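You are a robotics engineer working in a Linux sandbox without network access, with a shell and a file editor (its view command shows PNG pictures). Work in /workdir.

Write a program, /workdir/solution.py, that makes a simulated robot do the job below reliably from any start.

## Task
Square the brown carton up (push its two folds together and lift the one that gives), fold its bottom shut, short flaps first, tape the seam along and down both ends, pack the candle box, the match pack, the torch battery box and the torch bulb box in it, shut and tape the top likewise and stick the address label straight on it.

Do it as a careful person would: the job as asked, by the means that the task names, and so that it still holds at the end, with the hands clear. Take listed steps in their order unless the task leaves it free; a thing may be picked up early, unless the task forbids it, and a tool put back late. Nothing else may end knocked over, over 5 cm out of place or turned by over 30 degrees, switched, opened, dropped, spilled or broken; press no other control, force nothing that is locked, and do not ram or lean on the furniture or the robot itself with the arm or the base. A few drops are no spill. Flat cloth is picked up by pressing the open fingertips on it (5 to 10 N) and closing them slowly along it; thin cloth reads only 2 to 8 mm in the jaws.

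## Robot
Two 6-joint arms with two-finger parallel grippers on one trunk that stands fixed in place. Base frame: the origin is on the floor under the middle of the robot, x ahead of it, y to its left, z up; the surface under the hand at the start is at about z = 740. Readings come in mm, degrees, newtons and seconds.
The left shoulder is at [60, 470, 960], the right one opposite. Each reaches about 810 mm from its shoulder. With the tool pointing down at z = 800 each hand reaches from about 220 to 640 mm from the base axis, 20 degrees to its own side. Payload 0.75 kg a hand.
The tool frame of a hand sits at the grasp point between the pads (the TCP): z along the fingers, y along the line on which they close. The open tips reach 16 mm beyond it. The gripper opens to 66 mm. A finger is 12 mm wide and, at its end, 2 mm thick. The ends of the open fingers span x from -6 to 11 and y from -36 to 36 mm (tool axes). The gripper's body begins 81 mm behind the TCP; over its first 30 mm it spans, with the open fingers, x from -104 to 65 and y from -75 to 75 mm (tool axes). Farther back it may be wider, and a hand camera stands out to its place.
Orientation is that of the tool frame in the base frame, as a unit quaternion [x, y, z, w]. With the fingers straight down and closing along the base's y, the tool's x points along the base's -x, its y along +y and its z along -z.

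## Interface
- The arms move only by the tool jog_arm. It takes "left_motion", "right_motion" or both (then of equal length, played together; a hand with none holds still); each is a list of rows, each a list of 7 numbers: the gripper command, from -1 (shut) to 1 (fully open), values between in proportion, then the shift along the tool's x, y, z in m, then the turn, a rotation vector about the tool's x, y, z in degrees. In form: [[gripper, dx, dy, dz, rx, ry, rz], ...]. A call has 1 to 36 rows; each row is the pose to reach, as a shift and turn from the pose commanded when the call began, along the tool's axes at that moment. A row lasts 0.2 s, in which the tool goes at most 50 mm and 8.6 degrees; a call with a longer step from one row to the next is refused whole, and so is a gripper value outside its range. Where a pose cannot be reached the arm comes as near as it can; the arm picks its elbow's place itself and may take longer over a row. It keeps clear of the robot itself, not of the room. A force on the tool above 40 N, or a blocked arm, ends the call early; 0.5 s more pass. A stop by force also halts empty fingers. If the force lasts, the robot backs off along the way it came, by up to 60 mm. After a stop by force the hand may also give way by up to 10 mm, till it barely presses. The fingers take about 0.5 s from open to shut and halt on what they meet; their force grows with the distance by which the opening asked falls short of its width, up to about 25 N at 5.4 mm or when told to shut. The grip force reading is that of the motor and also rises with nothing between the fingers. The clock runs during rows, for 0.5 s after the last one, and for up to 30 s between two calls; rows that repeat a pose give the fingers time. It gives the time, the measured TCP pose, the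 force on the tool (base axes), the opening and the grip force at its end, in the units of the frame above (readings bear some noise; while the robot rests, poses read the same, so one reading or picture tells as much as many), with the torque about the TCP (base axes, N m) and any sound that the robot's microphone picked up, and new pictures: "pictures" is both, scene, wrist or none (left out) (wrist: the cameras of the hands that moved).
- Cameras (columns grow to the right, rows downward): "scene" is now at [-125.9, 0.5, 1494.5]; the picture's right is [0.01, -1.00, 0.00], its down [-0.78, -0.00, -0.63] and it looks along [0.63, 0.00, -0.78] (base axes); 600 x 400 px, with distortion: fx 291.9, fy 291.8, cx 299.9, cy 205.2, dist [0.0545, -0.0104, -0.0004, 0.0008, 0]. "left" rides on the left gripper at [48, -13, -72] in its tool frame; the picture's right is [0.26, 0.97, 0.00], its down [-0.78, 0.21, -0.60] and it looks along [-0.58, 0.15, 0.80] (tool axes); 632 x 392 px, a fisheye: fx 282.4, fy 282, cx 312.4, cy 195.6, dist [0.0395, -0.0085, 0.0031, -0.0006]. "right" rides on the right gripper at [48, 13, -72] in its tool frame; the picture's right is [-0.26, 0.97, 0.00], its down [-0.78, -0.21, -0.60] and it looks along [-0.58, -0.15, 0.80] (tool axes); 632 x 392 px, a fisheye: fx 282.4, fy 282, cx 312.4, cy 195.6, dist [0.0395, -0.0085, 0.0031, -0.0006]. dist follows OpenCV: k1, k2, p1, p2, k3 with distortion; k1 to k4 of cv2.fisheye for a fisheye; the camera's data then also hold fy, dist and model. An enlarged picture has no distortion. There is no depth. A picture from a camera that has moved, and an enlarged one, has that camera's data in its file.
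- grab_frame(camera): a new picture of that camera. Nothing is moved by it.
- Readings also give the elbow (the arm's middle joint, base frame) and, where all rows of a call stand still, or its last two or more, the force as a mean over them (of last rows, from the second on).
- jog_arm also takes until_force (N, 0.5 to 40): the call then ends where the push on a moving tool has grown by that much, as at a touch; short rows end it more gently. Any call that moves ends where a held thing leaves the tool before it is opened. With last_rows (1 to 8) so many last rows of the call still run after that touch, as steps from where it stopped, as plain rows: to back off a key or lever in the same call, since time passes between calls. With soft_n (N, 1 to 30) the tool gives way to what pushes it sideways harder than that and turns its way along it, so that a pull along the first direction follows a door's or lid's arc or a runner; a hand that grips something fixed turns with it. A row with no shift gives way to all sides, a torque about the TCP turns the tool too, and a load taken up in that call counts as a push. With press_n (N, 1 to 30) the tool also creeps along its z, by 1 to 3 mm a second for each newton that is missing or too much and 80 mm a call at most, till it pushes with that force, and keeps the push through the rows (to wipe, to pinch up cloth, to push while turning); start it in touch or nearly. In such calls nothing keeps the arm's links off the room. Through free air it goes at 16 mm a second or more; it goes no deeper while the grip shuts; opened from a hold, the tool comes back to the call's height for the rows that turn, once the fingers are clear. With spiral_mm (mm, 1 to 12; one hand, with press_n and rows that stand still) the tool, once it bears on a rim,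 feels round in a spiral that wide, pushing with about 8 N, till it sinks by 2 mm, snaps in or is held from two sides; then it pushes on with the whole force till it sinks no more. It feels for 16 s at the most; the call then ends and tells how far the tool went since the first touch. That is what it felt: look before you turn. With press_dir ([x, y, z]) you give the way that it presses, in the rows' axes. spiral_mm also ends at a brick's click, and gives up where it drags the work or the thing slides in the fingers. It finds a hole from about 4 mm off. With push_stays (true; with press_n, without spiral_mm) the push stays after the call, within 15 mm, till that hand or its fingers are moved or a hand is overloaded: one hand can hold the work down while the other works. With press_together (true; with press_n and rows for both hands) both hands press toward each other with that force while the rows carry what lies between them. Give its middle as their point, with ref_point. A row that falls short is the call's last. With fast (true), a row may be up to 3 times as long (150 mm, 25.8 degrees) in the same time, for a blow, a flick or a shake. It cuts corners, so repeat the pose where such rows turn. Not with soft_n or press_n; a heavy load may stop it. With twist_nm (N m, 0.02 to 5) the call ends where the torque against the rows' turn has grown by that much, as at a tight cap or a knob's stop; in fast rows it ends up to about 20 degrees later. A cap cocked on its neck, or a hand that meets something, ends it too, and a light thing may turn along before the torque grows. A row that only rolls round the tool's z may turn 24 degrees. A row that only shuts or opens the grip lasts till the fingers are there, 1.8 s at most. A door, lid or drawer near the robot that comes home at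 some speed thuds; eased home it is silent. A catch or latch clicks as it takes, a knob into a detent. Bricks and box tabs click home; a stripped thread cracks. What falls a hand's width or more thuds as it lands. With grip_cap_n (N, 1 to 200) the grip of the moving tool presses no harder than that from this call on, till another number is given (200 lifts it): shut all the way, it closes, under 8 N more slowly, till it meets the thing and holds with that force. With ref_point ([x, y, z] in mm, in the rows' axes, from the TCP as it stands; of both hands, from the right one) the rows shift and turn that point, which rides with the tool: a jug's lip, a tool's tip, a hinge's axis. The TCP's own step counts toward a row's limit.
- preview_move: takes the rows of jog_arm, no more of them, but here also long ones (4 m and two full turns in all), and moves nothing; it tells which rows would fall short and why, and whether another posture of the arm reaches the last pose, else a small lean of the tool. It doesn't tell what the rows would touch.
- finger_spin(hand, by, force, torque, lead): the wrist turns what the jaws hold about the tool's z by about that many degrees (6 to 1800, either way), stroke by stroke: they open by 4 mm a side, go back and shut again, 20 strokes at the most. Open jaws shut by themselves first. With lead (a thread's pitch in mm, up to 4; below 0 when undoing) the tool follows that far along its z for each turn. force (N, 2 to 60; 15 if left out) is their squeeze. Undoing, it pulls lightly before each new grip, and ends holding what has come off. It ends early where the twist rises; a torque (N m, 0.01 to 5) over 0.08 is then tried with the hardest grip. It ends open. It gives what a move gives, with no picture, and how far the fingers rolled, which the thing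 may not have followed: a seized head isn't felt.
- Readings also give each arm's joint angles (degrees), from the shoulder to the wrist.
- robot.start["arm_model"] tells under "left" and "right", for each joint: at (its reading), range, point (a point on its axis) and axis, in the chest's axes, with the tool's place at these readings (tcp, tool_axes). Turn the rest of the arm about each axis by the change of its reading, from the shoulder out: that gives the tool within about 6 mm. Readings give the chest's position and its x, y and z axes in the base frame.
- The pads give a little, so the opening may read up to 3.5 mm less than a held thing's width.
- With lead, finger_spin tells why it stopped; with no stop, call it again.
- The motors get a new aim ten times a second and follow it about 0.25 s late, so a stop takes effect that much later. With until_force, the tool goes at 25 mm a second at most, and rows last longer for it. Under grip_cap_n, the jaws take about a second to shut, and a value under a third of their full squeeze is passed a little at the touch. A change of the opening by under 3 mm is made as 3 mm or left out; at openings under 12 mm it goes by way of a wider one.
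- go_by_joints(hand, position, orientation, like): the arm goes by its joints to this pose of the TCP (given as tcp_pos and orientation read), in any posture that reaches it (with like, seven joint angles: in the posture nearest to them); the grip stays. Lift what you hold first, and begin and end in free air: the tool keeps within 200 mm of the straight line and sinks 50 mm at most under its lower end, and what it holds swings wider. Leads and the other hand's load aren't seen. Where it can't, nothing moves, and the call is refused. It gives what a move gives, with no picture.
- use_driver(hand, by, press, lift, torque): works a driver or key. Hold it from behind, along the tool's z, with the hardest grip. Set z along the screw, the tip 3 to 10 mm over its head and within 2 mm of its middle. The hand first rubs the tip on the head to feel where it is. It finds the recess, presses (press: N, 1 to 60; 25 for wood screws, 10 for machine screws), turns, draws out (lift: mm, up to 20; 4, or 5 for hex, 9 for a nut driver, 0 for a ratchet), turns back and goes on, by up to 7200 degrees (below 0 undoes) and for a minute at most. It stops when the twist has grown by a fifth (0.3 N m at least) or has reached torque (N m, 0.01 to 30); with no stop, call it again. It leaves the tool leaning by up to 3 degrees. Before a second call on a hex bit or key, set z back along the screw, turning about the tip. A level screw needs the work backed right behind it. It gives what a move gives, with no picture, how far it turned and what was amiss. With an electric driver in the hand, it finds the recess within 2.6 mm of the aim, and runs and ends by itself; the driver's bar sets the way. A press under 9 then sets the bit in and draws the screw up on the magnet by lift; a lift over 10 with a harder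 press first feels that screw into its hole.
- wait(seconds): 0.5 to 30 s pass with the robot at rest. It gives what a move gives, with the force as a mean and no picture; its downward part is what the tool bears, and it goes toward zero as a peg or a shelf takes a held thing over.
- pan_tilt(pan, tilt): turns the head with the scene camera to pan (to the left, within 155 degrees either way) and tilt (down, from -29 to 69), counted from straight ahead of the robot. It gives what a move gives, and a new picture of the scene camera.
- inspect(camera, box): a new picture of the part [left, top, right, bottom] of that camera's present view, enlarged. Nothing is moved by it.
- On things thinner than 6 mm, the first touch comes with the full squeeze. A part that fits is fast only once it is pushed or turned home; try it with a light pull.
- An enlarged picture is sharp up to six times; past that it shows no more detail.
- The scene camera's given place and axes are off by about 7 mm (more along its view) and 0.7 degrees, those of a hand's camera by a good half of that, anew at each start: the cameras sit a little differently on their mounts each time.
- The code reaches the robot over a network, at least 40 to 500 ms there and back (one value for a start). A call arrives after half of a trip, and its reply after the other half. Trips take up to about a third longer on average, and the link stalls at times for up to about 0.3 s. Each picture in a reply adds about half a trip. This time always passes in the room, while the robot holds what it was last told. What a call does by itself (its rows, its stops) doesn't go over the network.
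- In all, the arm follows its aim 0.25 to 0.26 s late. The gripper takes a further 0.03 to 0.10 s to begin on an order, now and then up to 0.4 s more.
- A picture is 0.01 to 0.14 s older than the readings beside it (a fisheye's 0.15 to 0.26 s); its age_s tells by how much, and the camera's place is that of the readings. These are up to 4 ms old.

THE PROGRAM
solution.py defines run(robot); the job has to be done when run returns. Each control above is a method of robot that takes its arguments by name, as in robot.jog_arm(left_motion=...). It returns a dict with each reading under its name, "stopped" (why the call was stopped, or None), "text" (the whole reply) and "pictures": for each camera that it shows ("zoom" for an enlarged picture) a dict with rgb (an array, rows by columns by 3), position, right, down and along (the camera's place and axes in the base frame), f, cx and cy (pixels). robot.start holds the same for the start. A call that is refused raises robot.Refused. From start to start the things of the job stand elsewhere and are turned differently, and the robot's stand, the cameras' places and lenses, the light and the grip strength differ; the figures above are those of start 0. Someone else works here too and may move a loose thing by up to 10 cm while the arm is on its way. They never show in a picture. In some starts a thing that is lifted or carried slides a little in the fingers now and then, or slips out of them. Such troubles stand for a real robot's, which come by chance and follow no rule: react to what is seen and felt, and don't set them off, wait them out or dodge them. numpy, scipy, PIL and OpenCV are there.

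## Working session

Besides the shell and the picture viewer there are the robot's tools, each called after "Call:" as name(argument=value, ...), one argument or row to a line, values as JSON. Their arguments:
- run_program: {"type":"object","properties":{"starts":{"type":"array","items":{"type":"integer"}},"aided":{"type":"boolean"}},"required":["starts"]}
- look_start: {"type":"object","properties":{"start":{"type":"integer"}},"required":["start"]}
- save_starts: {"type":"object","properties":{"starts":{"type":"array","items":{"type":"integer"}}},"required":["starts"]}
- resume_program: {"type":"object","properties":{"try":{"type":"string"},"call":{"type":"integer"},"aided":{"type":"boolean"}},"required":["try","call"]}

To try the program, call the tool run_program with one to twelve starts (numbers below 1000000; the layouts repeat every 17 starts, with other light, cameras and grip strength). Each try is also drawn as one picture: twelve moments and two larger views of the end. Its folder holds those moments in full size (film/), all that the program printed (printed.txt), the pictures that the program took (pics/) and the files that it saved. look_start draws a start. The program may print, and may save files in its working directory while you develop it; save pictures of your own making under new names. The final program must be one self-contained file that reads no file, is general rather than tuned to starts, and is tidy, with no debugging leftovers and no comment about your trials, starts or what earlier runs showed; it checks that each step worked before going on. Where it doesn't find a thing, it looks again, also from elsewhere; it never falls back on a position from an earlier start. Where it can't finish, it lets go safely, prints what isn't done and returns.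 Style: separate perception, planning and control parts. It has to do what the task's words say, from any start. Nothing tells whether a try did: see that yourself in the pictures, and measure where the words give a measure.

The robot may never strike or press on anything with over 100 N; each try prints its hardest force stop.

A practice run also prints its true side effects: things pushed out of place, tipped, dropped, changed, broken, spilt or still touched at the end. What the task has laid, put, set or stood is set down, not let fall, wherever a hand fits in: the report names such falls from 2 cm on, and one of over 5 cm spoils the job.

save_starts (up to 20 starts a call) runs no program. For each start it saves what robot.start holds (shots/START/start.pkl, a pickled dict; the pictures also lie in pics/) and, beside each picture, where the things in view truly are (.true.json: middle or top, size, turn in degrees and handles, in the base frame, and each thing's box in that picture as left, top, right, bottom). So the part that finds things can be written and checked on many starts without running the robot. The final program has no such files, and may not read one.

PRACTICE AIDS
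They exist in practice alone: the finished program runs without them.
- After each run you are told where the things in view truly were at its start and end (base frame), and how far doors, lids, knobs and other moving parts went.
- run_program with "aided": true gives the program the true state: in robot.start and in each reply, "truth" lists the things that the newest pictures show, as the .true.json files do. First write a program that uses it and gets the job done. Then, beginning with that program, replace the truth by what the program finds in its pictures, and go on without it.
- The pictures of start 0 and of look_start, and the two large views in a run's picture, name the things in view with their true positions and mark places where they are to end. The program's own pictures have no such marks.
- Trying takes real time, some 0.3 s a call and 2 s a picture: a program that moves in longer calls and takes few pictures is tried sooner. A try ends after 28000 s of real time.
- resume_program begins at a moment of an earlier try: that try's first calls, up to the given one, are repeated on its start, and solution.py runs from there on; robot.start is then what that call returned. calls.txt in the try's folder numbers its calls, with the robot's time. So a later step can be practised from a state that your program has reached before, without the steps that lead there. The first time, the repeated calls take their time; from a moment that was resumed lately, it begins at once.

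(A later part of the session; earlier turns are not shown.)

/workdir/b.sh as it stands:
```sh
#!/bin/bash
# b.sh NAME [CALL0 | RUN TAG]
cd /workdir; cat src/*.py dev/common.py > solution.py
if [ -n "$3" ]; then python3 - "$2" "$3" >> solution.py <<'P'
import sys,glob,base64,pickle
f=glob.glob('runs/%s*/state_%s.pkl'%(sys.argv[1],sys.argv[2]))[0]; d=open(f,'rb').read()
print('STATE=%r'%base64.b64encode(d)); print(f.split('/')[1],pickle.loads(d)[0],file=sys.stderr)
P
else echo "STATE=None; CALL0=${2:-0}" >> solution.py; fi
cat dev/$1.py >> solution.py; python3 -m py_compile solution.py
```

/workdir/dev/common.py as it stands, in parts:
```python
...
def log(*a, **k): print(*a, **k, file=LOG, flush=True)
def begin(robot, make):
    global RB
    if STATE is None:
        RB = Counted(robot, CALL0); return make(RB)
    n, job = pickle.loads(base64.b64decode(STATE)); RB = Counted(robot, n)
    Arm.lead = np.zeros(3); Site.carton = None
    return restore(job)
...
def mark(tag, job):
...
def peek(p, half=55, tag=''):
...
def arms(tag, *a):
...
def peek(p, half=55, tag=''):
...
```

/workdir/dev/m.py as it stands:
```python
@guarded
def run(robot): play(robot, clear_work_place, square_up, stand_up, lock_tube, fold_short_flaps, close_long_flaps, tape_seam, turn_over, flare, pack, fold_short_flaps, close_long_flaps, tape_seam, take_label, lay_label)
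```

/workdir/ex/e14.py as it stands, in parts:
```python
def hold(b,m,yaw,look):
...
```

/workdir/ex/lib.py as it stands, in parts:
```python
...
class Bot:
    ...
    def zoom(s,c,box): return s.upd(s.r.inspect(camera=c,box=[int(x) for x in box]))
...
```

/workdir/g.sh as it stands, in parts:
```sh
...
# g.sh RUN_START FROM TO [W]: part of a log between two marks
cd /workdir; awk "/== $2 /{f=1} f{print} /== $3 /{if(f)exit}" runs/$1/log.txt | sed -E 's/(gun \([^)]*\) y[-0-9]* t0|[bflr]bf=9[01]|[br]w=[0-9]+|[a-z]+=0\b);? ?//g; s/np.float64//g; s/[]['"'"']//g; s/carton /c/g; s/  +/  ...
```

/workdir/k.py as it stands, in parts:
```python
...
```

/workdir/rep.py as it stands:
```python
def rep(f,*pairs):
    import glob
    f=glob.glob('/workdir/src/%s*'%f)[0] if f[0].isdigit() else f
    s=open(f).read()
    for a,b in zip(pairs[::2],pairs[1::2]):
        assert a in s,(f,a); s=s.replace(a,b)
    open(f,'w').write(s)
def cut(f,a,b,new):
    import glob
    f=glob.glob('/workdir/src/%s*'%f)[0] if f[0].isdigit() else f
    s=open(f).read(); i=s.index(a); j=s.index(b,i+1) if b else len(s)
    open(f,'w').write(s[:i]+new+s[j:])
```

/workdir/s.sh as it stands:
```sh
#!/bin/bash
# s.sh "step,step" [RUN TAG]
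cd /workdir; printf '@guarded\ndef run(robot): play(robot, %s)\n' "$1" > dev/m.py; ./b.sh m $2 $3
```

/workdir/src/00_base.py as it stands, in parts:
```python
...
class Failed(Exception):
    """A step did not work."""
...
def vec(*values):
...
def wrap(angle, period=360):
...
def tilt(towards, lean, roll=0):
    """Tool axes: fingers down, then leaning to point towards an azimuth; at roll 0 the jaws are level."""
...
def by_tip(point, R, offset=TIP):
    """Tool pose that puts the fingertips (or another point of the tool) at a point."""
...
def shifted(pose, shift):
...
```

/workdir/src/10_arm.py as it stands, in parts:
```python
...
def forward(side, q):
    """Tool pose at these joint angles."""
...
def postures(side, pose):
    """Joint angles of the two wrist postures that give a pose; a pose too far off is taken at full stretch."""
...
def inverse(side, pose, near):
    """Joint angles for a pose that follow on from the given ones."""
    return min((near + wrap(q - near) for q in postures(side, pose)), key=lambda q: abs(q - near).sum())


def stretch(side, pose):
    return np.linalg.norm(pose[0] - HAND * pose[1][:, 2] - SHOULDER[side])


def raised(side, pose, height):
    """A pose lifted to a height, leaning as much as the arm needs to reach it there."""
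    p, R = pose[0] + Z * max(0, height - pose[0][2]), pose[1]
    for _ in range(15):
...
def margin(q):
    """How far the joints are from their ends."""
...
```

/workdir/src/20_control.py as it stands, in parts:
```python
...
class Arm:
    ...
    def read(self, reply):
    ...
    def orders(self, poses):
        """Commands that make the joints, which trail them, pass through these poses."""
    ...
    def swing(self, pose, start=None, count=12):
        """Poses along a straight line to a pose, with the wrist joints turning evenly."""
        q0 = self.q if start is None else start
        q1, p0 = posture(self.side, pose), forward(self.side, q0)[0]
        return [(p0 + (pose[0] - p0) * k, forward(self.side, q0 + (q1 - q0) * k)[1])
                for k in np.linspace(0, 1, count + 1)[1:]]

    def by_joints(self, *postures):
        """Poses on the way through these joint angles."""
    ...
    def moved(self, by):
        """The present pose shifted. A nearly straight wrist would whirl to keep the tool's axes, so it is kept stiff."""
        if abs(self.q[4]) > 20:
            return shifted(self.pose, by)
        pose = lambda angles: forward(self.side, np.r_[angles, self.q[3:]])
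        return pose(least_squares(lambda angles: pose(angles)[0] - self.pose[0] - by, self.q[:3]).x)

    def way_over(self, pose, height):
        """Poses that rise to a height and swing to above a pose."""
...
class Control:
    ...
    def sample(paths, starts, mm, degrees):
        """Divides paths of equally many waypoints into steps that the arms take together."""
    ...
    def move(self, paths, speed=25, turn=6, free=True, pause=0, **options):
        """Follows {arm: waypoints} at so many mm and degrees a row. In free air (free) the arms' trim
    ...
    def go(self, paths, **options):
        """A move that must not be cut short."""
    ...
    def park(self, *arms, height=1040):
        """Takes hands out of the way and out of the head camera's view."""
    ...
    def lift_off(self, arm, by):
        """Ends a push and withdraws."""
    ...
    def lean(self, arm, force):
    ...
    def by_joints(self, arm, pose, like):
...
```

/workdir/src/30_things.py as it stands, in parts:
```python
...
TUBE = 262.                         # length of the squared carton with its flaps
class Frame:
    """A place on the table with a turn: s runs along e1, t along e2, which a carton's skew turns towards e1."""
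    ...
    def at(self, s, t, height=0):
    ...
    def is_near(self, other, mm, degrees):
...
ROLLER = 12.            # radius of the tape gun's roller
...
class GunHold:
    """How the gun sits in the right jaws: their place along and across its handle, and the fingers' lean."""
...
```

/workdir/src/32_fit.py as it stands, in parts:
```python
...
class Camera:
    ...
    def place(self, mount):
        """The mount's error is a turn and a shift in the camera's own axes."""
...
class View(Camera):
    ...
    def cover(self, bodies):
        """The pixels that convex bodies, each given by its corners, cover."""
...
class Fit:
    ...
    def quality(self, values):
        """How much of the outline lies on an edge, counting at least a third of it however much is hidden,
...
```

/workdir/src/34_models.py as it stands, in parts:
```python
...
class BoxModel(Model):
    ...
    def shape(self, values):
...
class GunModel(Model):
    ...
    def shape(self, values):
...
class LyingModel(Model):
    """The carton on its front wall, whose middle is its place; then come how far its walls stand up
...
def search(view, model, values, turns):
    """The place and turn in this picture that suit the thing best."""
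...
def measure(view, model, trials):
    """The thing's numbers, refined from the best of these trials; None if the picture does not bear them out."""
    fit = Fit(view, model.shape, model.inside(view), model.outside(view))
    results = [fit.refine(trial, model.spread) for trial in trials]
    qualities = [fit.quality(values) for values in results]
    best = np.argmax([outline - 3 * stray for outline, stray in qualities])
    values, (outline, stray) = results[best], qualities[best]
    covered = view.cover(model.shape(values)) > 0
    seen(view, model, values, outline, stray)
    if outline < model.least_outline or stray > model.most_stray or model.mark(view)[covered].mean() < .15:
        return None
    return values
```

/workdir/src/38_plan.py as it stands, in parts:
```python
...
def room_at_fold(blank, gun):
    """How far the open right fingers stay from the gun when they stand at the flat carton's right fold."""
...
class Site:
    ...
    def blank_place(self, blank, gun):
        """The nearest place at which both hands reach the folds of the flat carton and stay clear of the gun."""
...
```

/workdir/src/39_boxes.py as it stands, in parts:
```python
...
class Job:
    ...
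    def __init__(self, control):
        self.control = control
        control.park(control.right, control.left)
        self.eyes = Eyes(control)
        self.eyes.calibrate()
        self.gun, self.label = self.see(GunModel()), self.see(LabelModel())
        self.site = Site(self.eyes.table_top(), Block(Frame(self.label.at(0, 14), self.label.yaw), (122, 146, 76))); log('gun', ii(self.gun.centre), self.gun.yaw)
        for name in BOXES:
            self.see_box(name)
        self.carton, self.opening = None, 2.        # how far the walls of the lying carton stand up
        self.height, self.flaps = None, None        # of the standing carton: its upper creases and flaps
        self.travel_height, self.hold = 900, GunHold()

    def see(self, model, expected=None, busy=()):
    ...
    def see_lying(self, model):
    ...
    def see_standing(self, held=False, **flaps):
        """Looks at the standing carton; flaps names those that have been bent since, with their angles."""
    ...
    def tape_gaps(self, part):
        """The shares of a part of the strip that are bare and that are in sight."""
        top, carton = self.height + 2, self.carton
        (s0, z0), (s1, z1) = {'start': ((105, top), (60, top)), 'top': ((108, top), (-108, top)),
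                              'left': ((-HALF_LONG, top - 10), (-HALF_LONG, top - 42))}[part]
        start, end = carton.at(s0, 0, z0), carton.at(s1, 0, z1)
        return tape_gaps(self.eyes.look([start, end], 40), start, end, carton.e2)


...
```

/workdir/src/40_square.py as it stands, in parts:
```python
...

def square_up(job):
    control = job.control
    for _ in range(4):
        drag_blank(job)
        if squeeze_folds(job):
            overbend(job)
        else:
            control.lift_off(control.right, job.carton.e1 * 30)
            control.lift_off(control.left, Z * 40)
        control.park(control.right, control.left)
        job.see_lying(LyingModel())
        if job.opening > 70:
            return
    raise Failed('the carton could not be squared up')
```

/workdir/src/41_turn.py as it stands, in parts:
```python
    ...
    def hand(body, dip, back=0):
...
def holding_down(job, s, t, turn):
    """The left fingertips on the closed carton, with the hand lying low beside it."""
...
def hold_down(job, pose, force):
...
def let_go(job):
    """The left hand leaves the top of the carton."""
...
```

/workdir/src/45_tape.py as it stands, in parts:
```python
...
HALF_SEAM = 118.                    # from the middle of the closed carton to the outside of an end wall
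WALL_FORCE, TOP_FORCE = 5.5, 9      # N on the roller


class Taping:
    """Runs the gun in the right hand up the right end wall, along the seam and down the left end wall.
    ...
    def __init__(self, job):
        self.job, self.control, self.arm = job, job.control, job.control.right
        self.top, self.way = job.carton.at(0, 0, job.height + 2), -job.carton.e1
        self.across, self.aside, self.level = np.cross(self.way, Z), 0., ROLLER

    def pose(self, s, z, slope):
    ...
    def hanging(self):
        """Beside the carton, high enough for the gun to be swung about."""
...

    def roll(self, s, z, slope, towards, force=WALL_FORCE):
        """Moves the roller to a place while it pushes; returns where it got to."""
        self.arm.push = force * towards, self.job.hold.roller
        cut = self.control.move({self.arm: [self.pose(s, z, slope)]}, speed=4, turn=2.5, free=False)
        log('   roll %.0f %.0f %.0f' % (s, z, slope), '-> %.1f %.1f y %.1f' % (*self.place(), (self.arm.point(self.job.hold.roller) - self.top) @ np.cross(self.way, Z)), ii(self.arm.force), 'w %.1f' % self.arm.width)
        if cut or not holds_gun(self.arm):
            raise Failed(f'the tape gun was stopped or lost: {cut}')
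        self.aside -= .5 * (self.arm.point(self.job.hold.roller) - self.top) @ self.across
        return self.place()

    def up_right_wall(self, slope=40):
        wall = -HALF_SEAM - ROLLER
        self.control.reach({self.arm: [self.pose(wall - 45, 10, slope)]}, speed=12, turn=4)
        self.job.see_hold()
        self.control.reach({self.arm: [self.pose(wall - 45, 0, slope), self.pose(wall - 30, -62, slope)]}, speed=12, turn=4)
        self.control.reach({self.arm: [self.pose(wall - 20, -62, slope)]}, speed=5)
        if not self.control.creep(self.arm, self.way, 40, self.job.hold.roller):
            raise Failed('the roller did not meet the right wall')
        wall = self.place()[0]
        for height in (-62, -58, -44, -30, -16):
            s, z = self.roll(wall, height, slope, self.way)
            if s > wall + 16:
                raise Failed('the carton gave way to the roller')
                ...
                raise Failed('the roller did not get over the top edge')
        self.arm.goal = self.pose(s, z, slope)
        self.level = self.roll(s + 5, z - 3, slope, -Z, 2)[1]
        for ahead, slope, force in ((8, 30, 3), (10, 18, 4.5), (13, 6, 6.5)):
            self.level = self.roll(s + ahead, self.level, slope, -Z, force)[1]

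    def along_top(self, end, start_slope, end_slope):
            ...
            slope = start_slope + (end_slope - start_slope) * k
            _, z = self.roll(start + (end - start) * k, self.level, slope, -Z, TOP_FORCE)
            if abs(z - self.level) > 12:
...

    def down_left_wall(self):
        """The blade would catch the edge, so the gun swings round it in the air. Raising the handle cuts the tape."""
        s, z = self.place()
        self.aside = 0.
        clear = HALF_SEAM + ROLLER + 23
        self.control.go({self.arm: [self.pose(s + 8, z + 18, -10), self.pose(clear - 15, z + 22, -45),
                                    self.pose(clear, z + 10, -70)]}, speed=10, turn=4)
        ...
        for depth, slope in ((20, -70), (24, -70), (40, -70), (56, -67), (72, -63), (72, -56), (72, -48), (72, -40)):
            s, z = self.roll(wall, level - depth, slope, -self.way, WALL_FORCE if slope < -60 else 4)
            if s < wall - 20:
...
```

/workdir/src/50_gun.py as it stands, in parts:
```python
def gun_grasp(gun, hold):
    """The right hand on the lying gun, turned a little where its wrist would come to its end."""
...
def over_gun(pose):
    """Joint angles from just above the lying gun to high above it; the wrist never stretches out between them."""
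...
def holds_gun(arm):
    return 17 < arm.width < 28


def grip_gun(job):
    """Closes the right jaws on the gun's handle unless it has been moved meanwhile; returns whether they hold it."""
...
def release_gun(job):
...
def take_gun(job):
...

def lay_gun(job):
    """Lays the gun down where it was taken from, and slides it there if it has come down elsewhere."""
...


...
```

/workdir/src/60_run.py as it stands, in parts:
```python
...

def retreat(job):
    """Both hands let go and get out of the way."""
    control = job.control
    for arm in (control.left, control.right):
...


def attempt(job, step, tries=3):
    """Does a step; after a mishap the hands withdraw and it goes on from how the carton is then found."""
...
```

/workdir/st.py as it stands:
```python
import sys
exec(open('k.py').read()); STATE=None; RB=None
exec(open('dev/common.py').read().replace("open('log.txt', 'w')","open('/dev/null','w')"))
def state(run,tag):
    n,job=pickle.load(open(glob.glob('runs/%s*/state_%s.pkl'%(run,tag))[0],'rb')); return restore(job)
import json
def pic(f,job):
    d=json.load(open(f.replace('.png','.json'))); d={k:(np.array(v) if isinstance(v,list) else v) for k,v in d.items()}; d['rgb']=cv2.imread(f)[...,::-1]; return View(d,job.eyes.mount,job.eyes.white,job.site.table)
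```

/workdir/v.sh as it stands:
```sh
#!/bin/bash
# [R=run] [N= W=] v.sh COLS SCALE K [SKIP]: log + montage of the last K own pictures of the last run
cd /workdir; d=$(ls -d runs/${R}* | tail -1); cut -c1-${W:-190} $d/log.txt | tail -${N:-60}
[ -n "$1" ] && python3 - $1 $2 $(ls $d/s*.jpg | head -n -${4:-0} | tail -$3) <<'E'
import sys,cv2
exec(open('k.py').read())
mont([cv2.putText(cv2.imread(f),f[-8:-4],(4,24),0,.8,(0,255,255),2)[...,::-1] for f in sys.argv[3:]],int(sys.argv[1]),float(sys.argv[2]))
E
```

```bash
cd /workdir && for s in 7 10 5; do echo "--- $s"; grep -E "see tape gun \(-|roll " runs/102_start$s/log.txt | sed -n '1p;6,21p' | cut -c1-90; done; echo --- 11;  grep -E "see tape gun \(-|roll " runs/102_start11/log.txt | cut -c1-90 | awk '/see/{n=0} {n++; if(n==1|| (n>5&&n<21))print}'
```

```text
--- 7
   #302 see tape gun (-179,-4,47) q0.92 0.08 | (604,-389,1009) 131.0 t94
   roll -130 -16 40 -> -119.4 -8.4 y 1.2 (6,-2,-11) w 22.8
   roll -130 -7 40 -> -118.0 0.1 y 0.1 (8,-2,-10) w 22.9
   roll -130 -4 40 -> -118.8 2.1 y -0.2 (6,-2,-10) w 22.9
   roll -130 -1 40 -> -118.4 6.7 y -0.3 (6,-1,-9) w 22.9
   roll -130 2 40 -> -118.1 10.6 y -0.3 (5,-2,-8) w 22.9
   roll -130 5 40 -> -111.9 18.5 y 1.0 (6,-2,-8) w 22.8
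   roll -107 16 40 -> -115.8 11.6 y -9.0 (18,-4,0) w 22.2
   roll -104 12 30 -> -120.3 6.5 y -9.7 (17,-4,3) w 21.8
   roll -102 7 18 -> -123.7 4.8 y -6.8 (14,-3,5) w 21.8
   roll -99 5 6 -> -126.4 -8.5 y -12.7 (14,0,-1) w 21.8
   roll -110 -8 5 -> -126.5 -23.3 y -6.5 (1,-1,0) w 21.8
--- 10
   #298 see tape gun (-184,-5,45) q0.91 0.09 | (575,-406,1010) 130.0 t93
   roll -133 -16 40 -> -129.3 -10.0 y -0.3 (6,-4,-11) w 21.8
   roll -133 -7 40 -> -123.5 5.2 y 0.8 (4,-2,-8) w 21.8
   roll -133 -4 40 -> -119.3 10.2 y 0.8 (7,-2,-7) w 21.8
   roll -114 7 40 -> -120.7 6.7 y -7.2 (16,-3,0) w 21.8
   roll -111 7 30 -> -127.7 0.4 y -9.2 (14,-3,1) w 21.8
   roll -109 0 18 -> -133.4 -11.9 y -11.4 (14,-2,-2) w 21.8
   roll -106 -12 6 -> -134.0 -20.5 y -6.2 (14,-2,-2) w 21.8
   roll -116 -21 5 -> -134.1 -33.2 y -7.5 (-2,-1,-2) w 21.8
--- 5
   #340 see tape gun (-180,-3,43) q0.93 0.08 | (577,-397,1009) 133.0 t92
   roll -130 -16 40 -> -126.6 -13.6 y 0.3 (8,-3,-12) w 22.0
   roll -130 -7 40 -> -126.5 -4.0 y 0.5 (8,-3,-11) w 22.0
   roll -130 -4 40 -> -126.3 -1.0 y -0.5 (7,-4,-10) w 22.0
   roll -130 -1 40 -> -124.9 5.9 y 0.3 (8,-3,-8) w 22.0
   roll -130 2 40 -> -111.6 15.0 y 2.2 (2,0,-9) w 22.0
   roll -107 12 40 -> -106.0 11.6 y -6.0 (13,-2,-1) w 21.7
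   roll -104 12 30 -> -105.5 10.1 y -7.1 (12,-2,2) w 21.7
   roll -102 10 18 -> -105.5 10.1 y -5.0 (10,-1,6) w 22.0
   roll -99 10 6 -> -105.1 11.3 y -3.0 (8,0,8) w 22.0
   roll -89 11 5 -> -103.0 11.8 y -3.4 (8,0,10) w 22.0
   roll -73 11 4 -> -85.7 12.2 y -1.8 (8,-1,10) w 22.0
   roll -57 11 2 -> -67.4 12.7 y 0.3 (8,1,10) w 22.0
   roll -41 11 1 -> -48.3 12.7 y 0.8 (7,1,9) w 22.0
   roll -25 11 0 -> -31.6 13.0 y 2.6 (7,1,9) w 22.0
   roll -13 11 -1 -> -17.9 13.7 y 0.8 (6,2,8) w 22.0
   roll 4 11 -2 -> 2.1 14.2 y 2.0 (6,1,9) w 22.0
--- 11
   #362 see tape gun (-183,-5,42) q0.91 0.09 | (597,-398,1009) 137.0 t91
   roll -127 -16 40 -> -124.4 -14.5 y 0.9 (6,-4,-11) w 22.0
   roll -127 -7 40 -> -123.9 -4.0 y 0.7 (7,-4,-10) w 22.0
   roll -127 -4 40 -> -112.8 9.8 y 2.5 (5,-2,-7) w 22.0
   roll -108 7 40 -> -107.3 8.4 y -4.6 (14,-2,0) w 21.7
   roll -105 8 30 -> -106.5 6.1 y -6.8 (14,-1,2) w 21.7
   roll -103 6 18 -> -107.1 4.8 y -6.2 (10,0,4) w 21.7
   roll -100 5 6 -> -107.2 4.7 y -4.1 (10,0,6) w 22.0
   roll -91 5 5 -> -106.0 4.5 y -5.2 (9,0,9) w 22.0
   roll -74 5 4 -> -90.0 4.9 y -1.5 (7,0,8) w 22.0
   roll -58 5 2 -> -70.2 4.9 y 1.1 (8,1,8) w 22.0
   roll -41 5 1 -> -54.0 4.8 y 1.4 (8,1,7) w 22.0
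   roll -25 5 0 -> -33.2 4.9 y -0.1 (7,1,6) w 22.0
   roll -15 5 -1 -> -21.0 5.0 y 1.2 (8,3,6) w 22.0
   roll 4 5 -2 -> -0.2 5.0 y 2.1 (7,4,5) w 22.0
   roll 22 5 -4 -> 19.2 5.1 y 2.2 (6,4,6) w 22.0
   #801 see tape gun (-182,-5,42) q0.89 0.10 | (582,-401,933) 136.0 t91
   roll -133 -16 40 -> -129.1 -15.5 y -0.6 (6,-3,-11) w 22.0
   roll -133 -7 40 -> -128.6 -4.0 y -0.7 (5,-4,-11) w 22.0
   roll -133 -4 40 -> -120.4 6.0 y 1.1 (5,-2,-7) w 22.0
   roll -115 3 40 -> -121.5 3.5 y -3.4 (14,-3,-3) w 22.0
   roll -112 4 30 -> -124.3 0.5 y -7.8 (14,-3,-1) w 21.7
   roll -110 1 18 -> -132.5 -12.5 y -10.7 (14,-2,-5) w 21.7
   roll -107 -12 6 -> -133.4 -22.5 y -6.8 (13,-2,-4) w 21.7
   roll -115 -22 5 -> -133.4 -35.0 y -4.0 (0,-2,-2) w 21.7
```

```bash
cd /workdir
python3 - <<'E'
from rep import *
rep('10','''    return min((near + wrap(q - near) for q in postures(side, pose)), key=lambda q: abs(q - near).sum())
''','''    return min((near + wrap(q - near) for q in postures(side, pose)),
               key=lambda q: (abs(q[[3, 5]]).max() > 182, abs(q - near).sum()))


def with_wrist(side, point, q):
    """The pose at a point with the wrist joints of these angles; the others are a first guess."""
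    def pose(angles):
        return forward(side, np.r_[angles, q[3:]])
    return pose(least_squares(lambda angles: pose(angles)[0] - point, q[:3]).x)
''')
rep('20','''        return [(p0 + (pose[0] - p0) * k, forward(self.side, q0 + (q1 - q0) * k)[1])
                for k in np.linspace(0, 1, count + 1)[1:]]
''','''        shares = np.linspace(0, 1, count + 1)[1:]
        if min(q0[4], q1[4]) < 20:      # the wrist must pass exactly through its straight posture
            return [with_wrist(self.side, p0 + (pose[0] - p0) * k, q0 + (q1 - q0) * k) for k in shares]
        return [(p0 + (pose[0] - p0) * k, forward(self.side, q0 + (q1 - q0) * k)[1]) for k in shares]
''','''        if abs(self.q[4]) > 20:
            return shifted(self.pose, by)
        pose = lambda angles: forward(self.side, np.r_[angles, self.q[3:]])
        return pose(least_squares(lambda angles: pose(angles)[0] - self.pose[0] - by, self.q[:3]).x)
''','''        return shifted(self.pose, by) if abs(self.q[4]) > 20 else with_wrist(self.side, self.pose[0] + by, self.q)
''')
rep('34','''    qualities = [fit.quality(values) for values in results]
    best = np.argmax([outline - 3 * stray for outline, stray in qualities])
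    values, (outline, stray) = results[best], qualities[best]
    covered = view.cover(model.shape(values)) > 0
    seen(view, model, values, outline, stray)
    if outline < model.least_outline or stray > model.most_stray or model.mark(view)[covered].mean() < .15:
''','''    qualities, mark = np.array([fit.quality(values) for values in results]), model.mark(view)
    marks = [mark[view.cover(model.shape(values)) > 0] for values in results]
    explained = vec(*map(np.sum, marks))
    best = np.argmax(qualities @ (1, -3) + 2 * explained / max(explained.max(), 1))
    values, (outline, stray) = results[best], qualities[best]
    seen(view, model, values, outline, stray)
    if outline < model.least_outline or stray > model.most_stray or explained[best] <= .15 * marks[best].size:
''')
E
python3 - <<'E'
exec(open('st.py').read())
job=state('102_start5','tape_seam'); a=job.control.left
pose=holding_down(job,-60,-50,-22)
way=a.way_over(shifted(pose,Z*45),pose[0][2]+50)+[shifted(pose,Z*45),shifted(pose,Z*16),pose]
st=job.control.sample({a:way},{a:a.pose},35,8)[a]
q=a.q
for p,o in zip(st,a.orders(st)):
    q=inverse('left',o,q); print(p[0],q)
def seen(view,model,values,outline,stray): print(values,outline,stray)
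for s in (9,13,15,7,10,11,12,5):
    job=state('102_start%d'%s,'surveyed')
    fs=sorted(glob.glob('runs/102_start%d/pics/*.png'%s))
    f=[x for x in fs if '041' in x.split('/')[-1]]; 
    if not f: print(fs[18:24]); break
    v=pic(f[0],job); m=GunModel()
    tr=search(v,m,(*job.gun.centre[:2],0),range(-180,180,10))[:3]; print(s,tr)
    measure(v,m,tr)
E
```

```text
[ 339.3  400.3 1039.8] [ 10.2 -30.8 125.6   7.1  60.1  -5.4]
[ 336.5  376.6 1037.4] [ 14.  -31.  126.8   9.7  57.   -7.6]
[ 333.8  352.8 1035. ] [ 17.3 -30.6 128.   12.2  54.   -9.8]
[ 331.   329.1 1032.6] [ 20.8 -29.4 128.6  14.5  51.2 -11.6]
[ 328.3  305.3 1030.1] [ 24.1 -28.3 129.   17.1  48.2 -13.9]
[ 325.5  281.6 1027.7] [ 27.5 -26.8 129.1  19.3  45.3 -15.7]
[ 322.8  257.8 1025.3] [ 30.6 -24.9 128.4  22.   42.4 -18.1]
[ 320.   234.1 1022.9] [ 33.9 -22.8 127.5  24.2  39.5 -19.8]
[ 317.3  210.4 1020.5] [ 36.8 -20.4 126.8  26.9  36.6 -22.2]
[ 314.5  186.6 1018.1] [ 39.9 -17.8 125.8  29.   33.6 -23.9]
[ 311.8  162.9 1015.6] [ 42.7 -15.1 124.6  31.8  30.8 -26.3]
[ 309.   139.1 1013.2] [ 45.6 -12.2 123.1  33.9  27.8 -28. ]
[ 306.3  115.4 1010.8] [ 48.2  -9.3 121.4  36.6  25.  -30.4]
[ 303.5   91.6 1008.4] [ 50.8  -6.3 119.6  38.8  22.  -32.1]
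[ 300.7   67.9 1006. ] [ 53.2  -3.2 117.4  41.5  19.2 -34.6]
[ 298.    44.1 1003.6] [ 55.7  -0.  115.1  43.6  16.2 -36.2]
[ 295.2   20.4 1001.1] [ 57.9   3.2 112.5  46.4  13.4 -38.7]
[292.5  -3.3 998.7] [ 60.2   6.5 109.8  48.5  10.4 -40.3]
[289.7 -27.1 996.3] [ 62.3   9.8 106.7  51.3   7.6 -42.8]
[287.  -50.8 993.9] [ 64.4  13.3 103.3  53.2   4.6 -44.3]
[284.2 -74.6 991.5] [ 66.3  16.8  99.6  56.2   1.8 -46.9]
[281.5 -98.3 989.1] [ 68.2  20.5  95.6  59.1  -1.2 -49.4]
[ 278.7 -122.1  986.7] [ 69.9  24.3  91.2  61.1  -4.  -51.1]
[ 276.  -145.8  984.2] [ 71.7  28.4  86.3  63.2  -7.  -52.8]
[ 273.2 -169.6  981.8] [ 73.3  32.7  80.8  66.   -9.8 -55.2]
[ 273.2 -169.6  976.8] [ 73.3  33.1  81.9  62.1 -10.1 -51.3]
[ 273.2 -169.6  947.8] [ 73.3  35.8  83.3  46.8 -12.6 -35.7]
[ 273.2 -169.6  931.8] [ 73.3  37.4  83.8  41.1 -14.2 -29.8]
['runs/102_start9/pics/042_zoom.png', 'runs/102_start9/pics/045_zoom.png', 'runs/102_start9/pics/047_zoom.png', 'runs/102_start9/pics/050_zoom.png', 'runs/102_start9/pics/051_zoom.png', 'runs/102_start9/pics/052_zoom.png']
```

```bash
cd /workdir && python3 - <<'E'
exec(open('st.py').read())
def seen(view,model,values,outline,stray): print('  ',values,round(outline,2),round(stray,2))
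for s in (9,13,15,7,10,11,12,5):
    job=state('102_start%d'%s,'surveyed')
    v=pic('runs/102_start%d/pics/042_zoom.png'%s,job); m=GunModel()
    tr=search(v,m,(*job.gun.centre[:2],0),range(-180,180,10))[:3]; print(s,tr)
    measure(v,m,tr)
E
```

```text
9 [array([ 534.1, -667. , -180. ]), array([ 534.1, -667. , -170. ]), array([ 534.1, -667. , -160. ])]
   [ 534.1 -667.  -180. ] 0.0 1.0
13 [array([ 486.6, -670. , -180. ]), array([ 486.6, -670. , -170. ]), array([ 486.6, -670. , -160. ])]
   [ 486.6 -670.  -180. ] 0.0 1.0
15 [array([ 254.2, -109.6, -150. ]), array([ 255.3, -450.3, -100. ]), array([ 619.8, -374.9,  -80. ])]
   [ 619.8 -374.9  -80. ] 0.0 0.0
7 [array([ 440.7, -627.7, -180. ]), array([ 440.7, -627.7, -170. ]), array([ 440.7, -627.7, -160. ])]
   [ 440.7 -627.7 -180. ] 0.0 1.0
10 [array([ 481.4, -233.5, -100. ]), array([ 455.4, -233. , -110. ]), array([ 378.8, -212.8, -120. ])]
   [ 378.8 -212.8 -120. ] 0.0 0.03
11 [array([ 450.4, -579.1, -180. ]), array([ 450.4, -579.1, -170. ]), array([ 450.4, -579.1, -160. ])]
   [ 450.4 -579.1 -180. ] 0.0 1.0
12 [array([ 598.3, -215.8, -100. ]), array([ 558.4, -248.7,  -80. ]), array([ 612.2, -273.3,  -90. ])]
   [ 612.2 -273.3  -90. ] 0.0 nan
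5 [array([ 425.1, -582.6, -180. ]), array([ 425.1, -582.6, -170. ]), array([ 425.1, -582.6, -160. ])]
   [ 425.1 -582.6 -180. ] 0.0 1.0<string>:168: RuntimeWarning: Mean of empty slice.
numpy/_core/_methods.py:144: RuntimeWarning: invalid value encountered in divide
  ret = ret.dtype.type(ret / rcount)
```

```bash
cd /workdir && cat >> st.py <<'E'
def picof(run,n,job):
    d=glob.glob('runs/%s*'%run)[0]; ref=cv2.resize(cv2.imread('%s/s%04d.jpg'%(d,n),0),(60,40)).astype(float).ravel()
    f=max(glob.glob(d+'/pics/*zoom.png'),key=lambda f:np.corrcoef(ref,cv2.resize(cv2.imread(f,0),(60,40)).ravel())[0,1]); return pic(f,job)
E
python3 - <<'E'
exec(open('st.py').read())
def seen(view,model,values,outline,stray): print('  ',values,round(outline,2),round(stray,2))
for s in (9,13,15,7,10,12,5):
    job=state('102_start%d'%s,'surveyed')
    v=picof('102_start%d'%s,41,job); m=GunModel()
    tr=search(v,m,(*job.gun.centre[:2],0),range(-180,180,10))[:3]; print(s,tr)
    measure(v,m,tr)
E
```

```text
9 [array([ 451.6, -657. ,   10. ]), array([ 468.3, -667.4,    0. ]), array([ 534.1, -667. ,  140. ])]
   [ 462.1 -660.8    4.3] 0.78 0.03
13 [array([ 411.6, -658.4,   10. ]), array([ 419.4, -670.1,    0. ]), array([ 486.6, -670. ,  140. ])]
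   [ 414.7 -663.5    3.9] 0.74 0.03
15 [array([ 407.5, -491. ,   10. ]), array([ 400.4, -481.3,   20. ]), array([ 415.7, -444.5,  -60. ])]
   [ 406.  -488.6   12.4] 0.86 0.03
7 [array([ 440.2, -630. ,  -10. ]), array([ 441.3, -620.3,    0. ]), array([ 508.3, -649.1,  130. ])]
   [ 440.8 -627.7   -7.7] 0.84 0.03
10 [array([ 449.9, -588. ,  -20. ]), array([ 511.5, -620.6,  120. ]), array([ 450.9, -578.1,  -10. ])]
   [ 449.3 -585.9  -18.8] 0.78 0.03
12 [array([ 513. , -526.6,    0. ]), array([ 513.3, -525.1,  -10. ]), array([ 585.3, -542.2,  140. ])]
   [ 512.9 -527.3   -3.2] 0.8 0.03
5 [array([ 425.8, -583.7,   20. ]), array([ 417.3, -573.3,   30. ]), array([ 425.2, -581.9,   10. ])]
   [ 425.2 -582.6   18.8] 0.71 0.03
```

```bash
cd /workdir && python3 - <<'E'
exec(open('st.py').read())
job=state('102_start15','surveyed')
for edge in (230,287):
  job.site.edge=edge
  for g in ((406,-489,12),(406,-600,12),(406,-630,12),(425,-583,18),(450,-579,12),(513,-527,-3),(449,-586,-18),(441,-628,-7),(404,-663,5)):
    gun=Frame(g,g[2]); p=job.site.blank_place(Frame((350,-210),-85),gun); print(edge,g,p.centre,p.yaw,'%.0f'%room_at_fold(p,gun), min(margin(postures('right', shifted(gun_grasp(gun,GunHold()), Z * up))[0]) for up in (0, 55)).round())
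E
```

```text
230 (406, -489, 12) [ 365. -228.  740.] -83 -12 24.0
230 (406, -600, 12) [ 340. -204.  740.] -89 29 37.0
230 (406, -630, 12) [ 352.5 -204.   740. ] -89 30 42.0
230 (425, -583, 18) [ 352.5 -204.   740. ] -89 32 41.0
230 (450, -579, 12) [ 352.5 -204.   740. ] -86 33 41.0
230 (513, -527, -3) [ 340. -204.  740.] -92 14 12.0
230 (449, -586, -18) [ 352.5 -180.   740. ] -83 28 6.0
230 (441, -628, -7) [ 352.5 -216.   740. ] -86 46 37.0
230 (404, -663, 5) [ 352.5 -216.   740. ] -86 36 43.0
287 (406, -489, 12) [ 358.5 -228.   740. ] -83 -12 24.0
287 (406, -600, 12) [ 352. -216.  740.] -92 34 37.0
287 (406, -630, 12) [ 352. -204.  740.] -89 30 42.0
287 (425, -583, 18) [ 352. -204.  740.] -89 32 41.0
287 (450, -579, 12) [ 352. -204.  740.] -86 33 41.0
287 (513, -527, -3) [ 352. -204.  740.] -92 2 12.0
287 (449, -586, -18) [ 352. -180.  740.] -83 28 6.0
287 (441, -628, -7) [ 352. -216.  740.] -86 46 37.0
287 (404, -663, 5) [ 352. -216.  740.] -86 36 43.0
```

```bash
cd /workdir && grep -h "^gaps" runs/09[7-9]*/log.txt runs/10*/log.txt | sed 's/np.float64//g'; python3 - <<'E'
from rep import *
rep('45','''        self.across, self.aside, self.level = np.cross(self.way, Z), 0., ROLLER
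''','''        self.across, self.aside, self.level, self.slope = np.cross(self.way, Z), 0., ROLLER, 40
''','''WALL_FORCE, TOP_FORCE = 5.5, 9      # N on the roller
''','''WALL_FORCE, TOP_FORCE = 5.5, 9      # N on the roller
UNWINDING = 2.5                     # N that draw the tape off its roll
''','''    def roll(self, s, z, slope, towards, force=WALL_FORCE):
        """Moves the roller to a place while it pushes; returns where it got to."""
        self.arm.push = force * towards, self.job.hold.roller
''','''    def roll(self, s, z, slope, force):
        """Moves the roller to a place while it pushes; returns where it got to."""
        self.arm.push, self.slope = (force, self.job.hold.roller), slope
''','''            s, z = self.roll(wall, height, slope, self.way)
            if s > wall + 16:''','''            s, z = self.roll(wall, height, slope, WALL_FORCE * self.way)
            if s > wall + 16:''','''            s, z = self.roll(wall, height, slope, self.way)
            if height''','''            s, z = self.roll(wall, height, slope, WALL_FORCE * self.way)
            if height''','''        self.arm.goal = self.pose(s, z, slope)
        self.level = self.roll(s + 5, z - 3, slope, -Z, 2)[1]
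        for ahead, slope, force in ((8, 30, 3), (10, 18, 4.5), (13, 6, 6.5)):
            self.level = self.roll(s + ahead, self.level, slope, -Z, force)[1]
''','''        self.onto_top(pressed + 22, z)

    def onto_top(self, start, z):
        """The push turns from the wall to the top; what is left of it keeps the roller from dropping back."""
        ahead, self.aside = -5, self.aside / 2
        for slope, force in ((40, 1), (32, 2.5), (20, 4.5), (6, 7)):
            s, z = self.roll(start + ahead, z, slope, UNWINDING * self.way - force * Z)
            ahead = np.clip(ahead + .7 * (start - s), -10, 14)
        if s < start - 12:
            raise Failed('the roller dropped back off the top')
        self.level = z
''','''self.level, slope, -Z, TOP_FORCE)''','''self.level, slope, -TOP_FORCE * Z)''',
'''slope, -self.way, WALL_FORCE if slope < -60 else 4)''','''slope, -(WALL_FORCE if slope < -60 else 4) * self.way)''',
'''        self.aside = 0.
        self.control.go({self.arm: [self.pose(wall + 40, z, -50), self.pose(wall + 40, 50, -50)]}, speed=10)
''','''
    def lift(self):
        """Takes the gun off a wall or the top."""
        (s, z), self.aside = self.place(), 0.
        s += 40 * np.sign(s) * (z < 5)
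        slope = -50 if s > HALF_SEAM else self.slope
        self.control.move({self.arm: [self.pose(s, z + 2, slope), self.pose(s, max(z, 50), slope)]}, speed=10)

    def go_back(self):
        s = self.place()[0]
        self.control.move({self.arm: [self.pose(min(s, 100), 90, -20 * (s > 0)), self.pose(-150, 110, 0), self.hanging()]},
                          speed=15, turn=4)
''')
rep('50','''    return 17 < arm.width < 28
''','''    return arm.grip == -1 and 17 < arm.width < 28
''')
cut('50','def lay_gun(job):',None,'''def slide_gun(job, place):
    """Slides the lying gun to a place unless it is there, and parks the hand."""
    control, arm = job.control, job.control.right
    for _ in range(5):
        if job.gun.is_near(place, 16, 13):
            return control.park(arm)
        if grip_gun(job):
            control.move({arm: [shifted(gun_grasp(place, job.hold), Z * 2)]}, speed=5, turn=2, free=False, pause=2)
            release_gun(job)
            job.gun = job.see(GunModel(), place, [control.left])
    raise Failed('the tape gun did not get to its place')


def make_room_for_blank(job):
    """Slides the gun aside, until it has been used for the last time, if the right hand would meet it at the fold."""
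    if room_at_fold(job.site.blank_place(job.carton, job.gun), job.gun) < 12:
        home = job.gun
        job.gun_aside = Y * min(-40, -630 - home.centre[1])
        slide_gun(job, Frame(home.centre + job.gun_aside, home.yaw))


def lay_gun(job):
    """Lays the gun down where it was taken from."""
    control, arm = job.control, job.control.right
    if not job.site.boxes:
        job.gun, job.gun_aside = Frame(job.gun.centre - job.gun_aside, job.gun.yaw), np.zeros(3)
    home = job.gun
    if holds_gun(arm):
        pose = gun_grasp(home, GunHold(*job.hold.values[:2]))
        low, high = over_gun(pose)
        control.move({arm: arm.by_joints(high, low)}, speed=20, turn=5)
        control.move({arm: [shifted(pose, Z * 2)]}, speed=5, free=False, pause=2); arms('laid', arm)
        release_gun(job)
    job.gun = job.see(GunModel(), home, [control.left])
    slide_gun(job, home)


def require_tape(job, part, bare_at_most):
    bare, in_sight = job.tape_gaps(part); log('gaps', part, bare, in_sight)
    if bare > bare_at_most:
        raise Failed(f'the tape does not cover the {part} of its way')


def lay_strip(job):
    """The left fingers hold both long flaps down, and make way once the tape holds them."""
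    control, left = job.control, job.control.left
    if not holds_gun(control.right):
        take_gun(job)
    if job.taped:
        carton = job.see_standing(held=True)
        hold_down(job, by_tip(carton.at(-35, 0, job.height + 2), tilt(carton.yaw - 20, 52)), 14)
    job.see_standing(held=True)
    taping = Taping(job)
    control.lean(left, 18)
    try:
        taping.up_right_wall(); peek(taping.top, 60)
        taping.along_top(-25, 6, 0); peek(taping.top, 60)
        require_tape(job, 'start', .3)
        job.taped = True
        control.lift_off(left, Z * 50 + taping.way * 20)
        beside = holding_down(job, 5, 54, -47)
        control.go({left: [(*pose, -1) for pose in left.swing(shifted(beside, vec(-5, 130, 50)))]})
        taping.along_top(40, 0, -5)
        hold_down(job, beside, 16)
        taping.along_top(100, -5, -10); peek(taping.top, 60)
        taping.down_left_wall(); peek(taping.top, 60)
    finally:
        taping.lift()
        if job.taped:
            let_go(job)
        taping.go_back()
    job.see_standing(held=True)
    require_tape(job, 'middle', .06)
    require_tape(job, 'end', .3)


def tape_seam(job):
    try:
        attempt(job, lay_strip, withdraw=False)
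    finally:
        lay_gun(job)
''')
rep('39','''{'start': ((105, top), (60, top)), 'top': ((108, top), (-108, top)),
                              'left':''','''{'start': ((105, top), (60, top)), 'middle': ((108, top), (-108, top)),
                              'end':''',
'''        self.travel_height, self.hold = 900, GunHold()
''','''        self.length, self.taped = TUBE, False       # from end to end, and whether tape holds the upper long flaps
        self.travel_height, self.hold, self.gun_aside = 900, GunHold(), np.zeros(3)
''')
rep('40','''def square_up(job):
    control = job.control
''','''def square_up(job):
    control = job.control
    job.see_lying(LyingModel())
    make_room_for_blank(job)
''')
rep('60','''def attempt(job, step, tries=3):''','''def attempt(job, step, tries=3, withdraw=True):''','''        retreat(job)
        if job.height:
            job.see_standing()''','''        if withdraw:
            retreat(job)
        if withdraw and job.height:
            job.see_standing()''')
E
sed -i 's/Arm.lead = np.zeros(3); Site.carton = None/Job.taped = False; Job.gun_aside = np.zeros(3); Job.length = TUBE/' dev/common.py
./s.sh "tape_seam, take_label, lay_label" 102_start11 close_long_flaps2; grep "== close_long_flaps2" runs/102_start11/log.txt; grep -E "left the tool|OOPS" runs/102_start11/log.txt | cut -c1-200
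```

```text
gaps ((0.0), (1.0))
gaps ((0.0), (1.0)) ((0.0), (1.0))
gaps ((0.0), (1.0))
gaps ((0.0), (1.0)) ((0.0), (1.0))
gaps ((0.0), (1.0))
gaps ((0.0), (1.0)) ((0.0), (1.0))
gaps ((0.0), (1.0))
gaps ((0.0), (1.0)) ((0.0), (1.0))
gaps ((0.0), (1.0))
gaps ((0.0), (1.0)) ((0.0), (1.0))
gaps ((0.0), (1.0))
gaps ((0.0), (1.0)) ((0.0), (1.0))
== close_long_flaps2 @788
  !#231 stopped in row 2 (right hand): the held thing left the tool; the commanded pose is now the measured one []
  !#232 stopped in row 2 (right hand): the held thing left the tool; the commanded pose is now the measured one []
  !#270 stopped in row 2 (right hand): the held thing left the tool; the commanded pose is now the measured one []
OOPS #823 the roller left the top < along_top:1967 < tape_seam:2071 < attempt:2182102_start11 788
```

Call:
resume_program(
  try="102_start11",
  call=788,
  aided=true,
)

```text
start 11: the program ran to its end; ended at 1744 s after 198 calls; force stops 0; side effects: gp label is still touched; picture: runs/103_start11/film.png
truly, at the start (base frame, mm): brown carton middle [311.0, -217.0, 742.0], turned -70.0 degrees; candle box middle [426.0, 0.0, 758.0], turned -2.0 degrees; brown carton inside top [269.0, -232.0, 823.0], turned -70.0 degrees; match pack middle [312.0, 136.0, 755.0], turned 105.0 degrees; torch battery box middle [340.0, 227.0, 755.0], turned 75.0 degrees; torch bulb box middle [577.0, -56.0, 757.0], turned 115.0 degrees; address label middle [440.0, 162.0, 815.0], turned -94.0 degrees; brown carton back top flap middle [451.0, -337.0, 751.0], turned to 0.0 degrees (shut 90.0, open 0.0); brown carton back wall middle [365.0, -367.0, 751.0], turned to 178.0 degrees (shut 90.0, open 0.0); brown carton back bottom flap middle [279.0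, -398.0, 751.0], turned to 0.0 degrees (shut 90.0, open 0.0); red tape gun middle [462.0, -585.0, 769.0], turned 13.0 degrees; brown carton front top flap middle [397.0, -186.0, 742.0], turned to 0.0 degrees (shut 90.0, open 0.0); brown carton left top flap middle [382.0, -154.0, 748.0], turned to 0.0 degrees (shut 90.0, open 0.0); brown carton left wall middle [300.0, -184.0, 748.0], turned to 2.0 degrees (shut 90.0, open 0.0); brown carton front bottom flap middle [225.0, -247.0, 742.0], turned to 0.0 degrees (shut 90.0, open 0.0); label feeder middle [466.0, 160.0, 777.0], turned -94.0 degrees
truly, at the end (base frame, mm): brown carton middle [413.0, -135.0, 792.0], turned -42.0 degrees; candle box middle [364.0, -221.0, 764.0], turned -42.0 degrees; brown carton inside top [357.0, -196.0, 748.0], turned -42.0 degrees; match pack middle [336.0, -222.0, 795.0], turned 137.0 degrees; torch battery box middle [385.0, -166.0, 797.0], turned 138.0 degrees; torch bulb box middle [361.0, -145.0, 764.0], turned 138.0 degrees; address label middle [377.0, -173.0, 845.0], turned -132.0 degrees; brown carton front top flap middle [385.0, -165.0, 843.0], turned to 90.3 degrees (shut 90.0, open 0.0); brown carton right top flap middle [414.0, -247.0, 839.0], turned to 90.3 degrees (shut 90.0, open 0.0); brown carton back top flap middle [330.0, -227.0, 843.0], turned to 90.2 degrees (shut 90.0, open 0.0); brown carton left top flap middle [301.0, -145.0, 839.0], turned to 90.0 degrees (shut 90.0, open 0.0); brown carton right wall middle [444.0, -275.0, 792.0], turned to 89.7 degrees (shut 90.0, open 0.0); brown carton front bottom flap middle [385.0, -165.0, 742.0], turned to 90.0 degrees (shut 90.0, open 0.0); brown carton back wall middle [303.0, -257.0, 792.0], turned to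 90.3 degrees (shut 90.0, open 0.0); brown carton back bottom flap middle [330.0, -227.0, 742.0], turned to 90.0 degrees (shut 90.0, open 0.0); brown carton left bottom flap middle [301.0, -145.0, 745.0], turned to 89.7 degrees (shut 90.0, open 0.0)
truly, parts that move: brown carton back top flap turns from 90 (shut) to 0 (open) degrees: 0 at the start, -75.3 to 90.3 on the way, 90.2 at the end; brown carton back wall turns from 90 (shut) to 0 (open) degrees: 178 at the start, 45 to 178 on the way, 90.3 at the end; brown carton back bottom flap turns from 90 (shut) to 0 (open) degrees: 0 at the start, -9.6 to 90.5 on the way, 90 at the end; brown carton front top flap turns from 90 (shut) to 0 (open) degrees: 0 at the start, -80.1 to 90.3 on the way, 90.3 at the end; brown carton left top flap turns from 90 (shut) to 0 (open) degrees: 0 at the start, 0 to 150.2 on the way, 90 at the end; brown carton left wall turns from 90 (shut) to 0 (open) degrees: 2 at the start, 2 to 135 on the way, 89.7 at the end; brown carton front bottom flap turns from 90 (shut) to 0 (open) degrees: 0 at the start, -5.8 to 90.5 on the way, 90 at the end; brown carton left bottom flap turns from 90 (shut) to 0 (open) degrees: 0 at the start, 0 to 150.6 on the way, 89.7 at the end
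```

```bash
cd /workdir && grep -vE "^   #[0-9]+ \[" runs/103_start11/log.txt | sed 's/np.float64//g; s/ | .*//' | cut -c1-130 | sed -n '4,24p;44,200p'; N=0 ./v.sh 4 0.5 16
```

```text
#797 gun r p(536,-366,1146) e(-1,-5,2) F(-9,0,-9) w21.7
[ -3.1   6.5  78.5  43.2  70.8 -51.5]
   #798 see carton (347,-194,-42,0,88,88,90,90,0) q0.99 0.02
#799 lean 18 l p(295,-165,857) e(-8,-3,0) F(0,1,18) w49.3
   #801 see tape gun (-183,-6,42) q0.89 0.10
   roll -133 -62 40 -> -130.8 -59.8 y 0.5 (-8,-1,-3) w 22.0
   roll -133 -58 40 -> -130.0 -56.2 y -0.7 (11,-5,-11) w 22.0
   roll -133 -44 40 -> -129.8 -42.6 y -0.1 (6,-3,-11) w 22.0
   roll -133 -30 40 -> -129.2 -29.9 y -1.1 (5,-3,-12) w 22.0
   roll -133 -16 40 -> -129.2 -14.3 y -0.3 (6,-3,-11) w 22.0
   roll -133 -7 40 -> -129.3 -4.7 y -0.8 (6,-4,-10) w 22.0
   roll -133 -4 40 -> -120.3 5.9 y 1.9 (4,-2,-8) w 22.0
   roll -112 6 40 -> -118.5 7.5 y -1.2 (15,-6,-2) w 22.0
   roll -104 7 32 -> -95.3 6.6 y -4.3 (12,0,-5) w 21.7
   roll -113 7 20 -> -101.6 5.2 y -3.2 (10,0,0) w 21.7
   roll -117 5 6 -> -104.2 4.1 y -1.7 (9,1,1) w 22.0
   roll -84 4 4 -> -97.3 4.7 y -5.8 (8,0,7) w 22.0
   roll -65 4 3 -> -76.1 4.5 y -2.1 (8,1,6) w 22.0
   roll -45 4 2 -> -53.6 4.5 y 0.1 (8,1,5) w 22.0
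   roll -25 4 0 -> -30.1 4.4 y -0.3 (8,2,3) w 22.0
gaps start 0.36363636363636365 1.0
gaps start 0.2727272727272727 1.0
   roll -13 4 -1 -> -17.1 4.1 y 1.6 (8,3,4) w 22.0
   roll 5 4 -2 -> 2.8 4.2 y 0.3 (6,4,3) w 21.7
   roll 22 4 -4 -> 20.7 4.3 y 1.7 (7,3,4) w 21.7
   roll 40 4 -5 -> 40.0 4.3 y -1.6 (6,4,4) w 21.7
      press 10 6.8 (388,-163,846) (-2,-4,6) (-6,7,8)
#892 lean 16 l p(385,-152,853) e(-3,-3,0) F(-3,4,18) w0.0
   roll 60 4 -7 -> 62.4 4.5 y 2.3 (-2,-6,-1) w 21.7
   roll 80 4 -8 -> 85.1 4.8 y 1.3 (-1,-5,-1) w 21.7
   roll 100 4 -10 -> 112.9 1.3 y -1.7 (-2,-3,-3) w 21.7
   roll 123 -19 -70 -> 122.1 -19.7 y -3.0 (0,-5,-1) w 22.0
   roll 123 -23 -70 -> 121.9 -22.7 y -2.4 (-3,-3,-1) w 22.0
   roll 123 -39 -70 -> 122.0 -37.3 y 0.6 (-4,-3,0) w 22.0
   roll 123 -55 -67 -> 121.3 -53.7 y -0.6 (-8,14,-10) w 22.0
   roll 123 -71 -63 -> 120.7 -69.0 y 0.4 (-7,14,-9) w 22.0
   roll 123 -71 -56 -> 120.1 -69.9 y 1.8 (-5,13,-9) w 22.0
   roll 123 -71 -48 -> 119.1 -68.6 y 0.3 (-4,12,-8) w 22.0
   roll 123 -71 -40 -> 122.0 -65.7 y 2.4 (-6,13,-6) w 22.0
   #926 see carton (350,-196,-42,0,88,88,90,90,0) q0.99 0.01
gaps middle 0.0 1.0
gaps end 0.0 1.0
#931 laid r p(418,-608,766) e(2,1,1) F(-5,4,3) w21.7
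   #934 see tape gun (448,-581,15) q0.68 0.04
== tape_seam2 @935
   #936 see address label (430,162,-94) q0.96 0.00
grasp 0 27
   #939 see address label (430,162,-94) q0.92 0.01
#945 shut l p(379,167,827) e(2,0,5) F(-8,8,13) w0.6
#947 up l p(329,173,970) e(3,2,-2) F(2,-1,-6) w0.0
   label ('(-222,291,199)', (39.3), 40, [905.0, 973.0]) [466.0, 160.0, 777.0]
== take_label @948
   #949 see carton (350,-196,-42,0,88,88,90,90,0) q0.99 0.01
   label ('(8,31,161)', (0.3), 32, [874.0, 928.0]) None
#956 lay l p(334,-142,893) e(-2,0,-3) F(-2,5,5) w0.0
   label ('(7,32,131)', (0.3), 31, [845.0, 897.0]) None
#958 lay l p(329,-139,878) e(-3,0,-6) F(0,-4,-7) w0.0
   label ('(5,30,123)', (0.3), 20, [845.0, 882.0]) None
#960 lay l p(332,-136,868) e(1,1,-4) F(-4,10,3) w0.0
   label ('(6,35,118)', (0.3), 13, [845.0, 872.0]) None
#962 lay l p(333,-136,861) e(2,1,2) F(-5,10,6) w0.0
   label ('(6,35,114)', (0.3), 0, [845.0, 864.0]) None
      press 10 4.6 (385,-189,846) (1,0,6) (0,-2,14)
#977 lean 10 r p(387,-191,862) e(0,0,0) F(3,4,14) w52.7
   label ('(6,35,114)', (0.3), 0, [844.0, 864.0]) None
#979 open l p(333,-136,861) e(2,1,-1) F(2,-10,-7) w8.1
   label ('(6,35,112)', (0.3), 0, [844.0, 860.0]) None
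#981 out l p(300,-108,858) e(-1,2,-3) F(4,-12,-6) w8.1
   label ('(5,35,105)', (0.3), 0, [844.0, 846.0]) None
  !#984 None ['left hand out of reach, approached as far as the arm can: row 3 (row 3: joint 6 at its end (1 is at the shoulder); 
OOPS #984 a move was cut short: out of reach < go:360 < travel:368 < park:378 < lay_label:2226
FAIL Failed('a move was cut short: out of reach') < go:360 < travel:368 < park:378 < lay_label:2226 < attempt:2254
```

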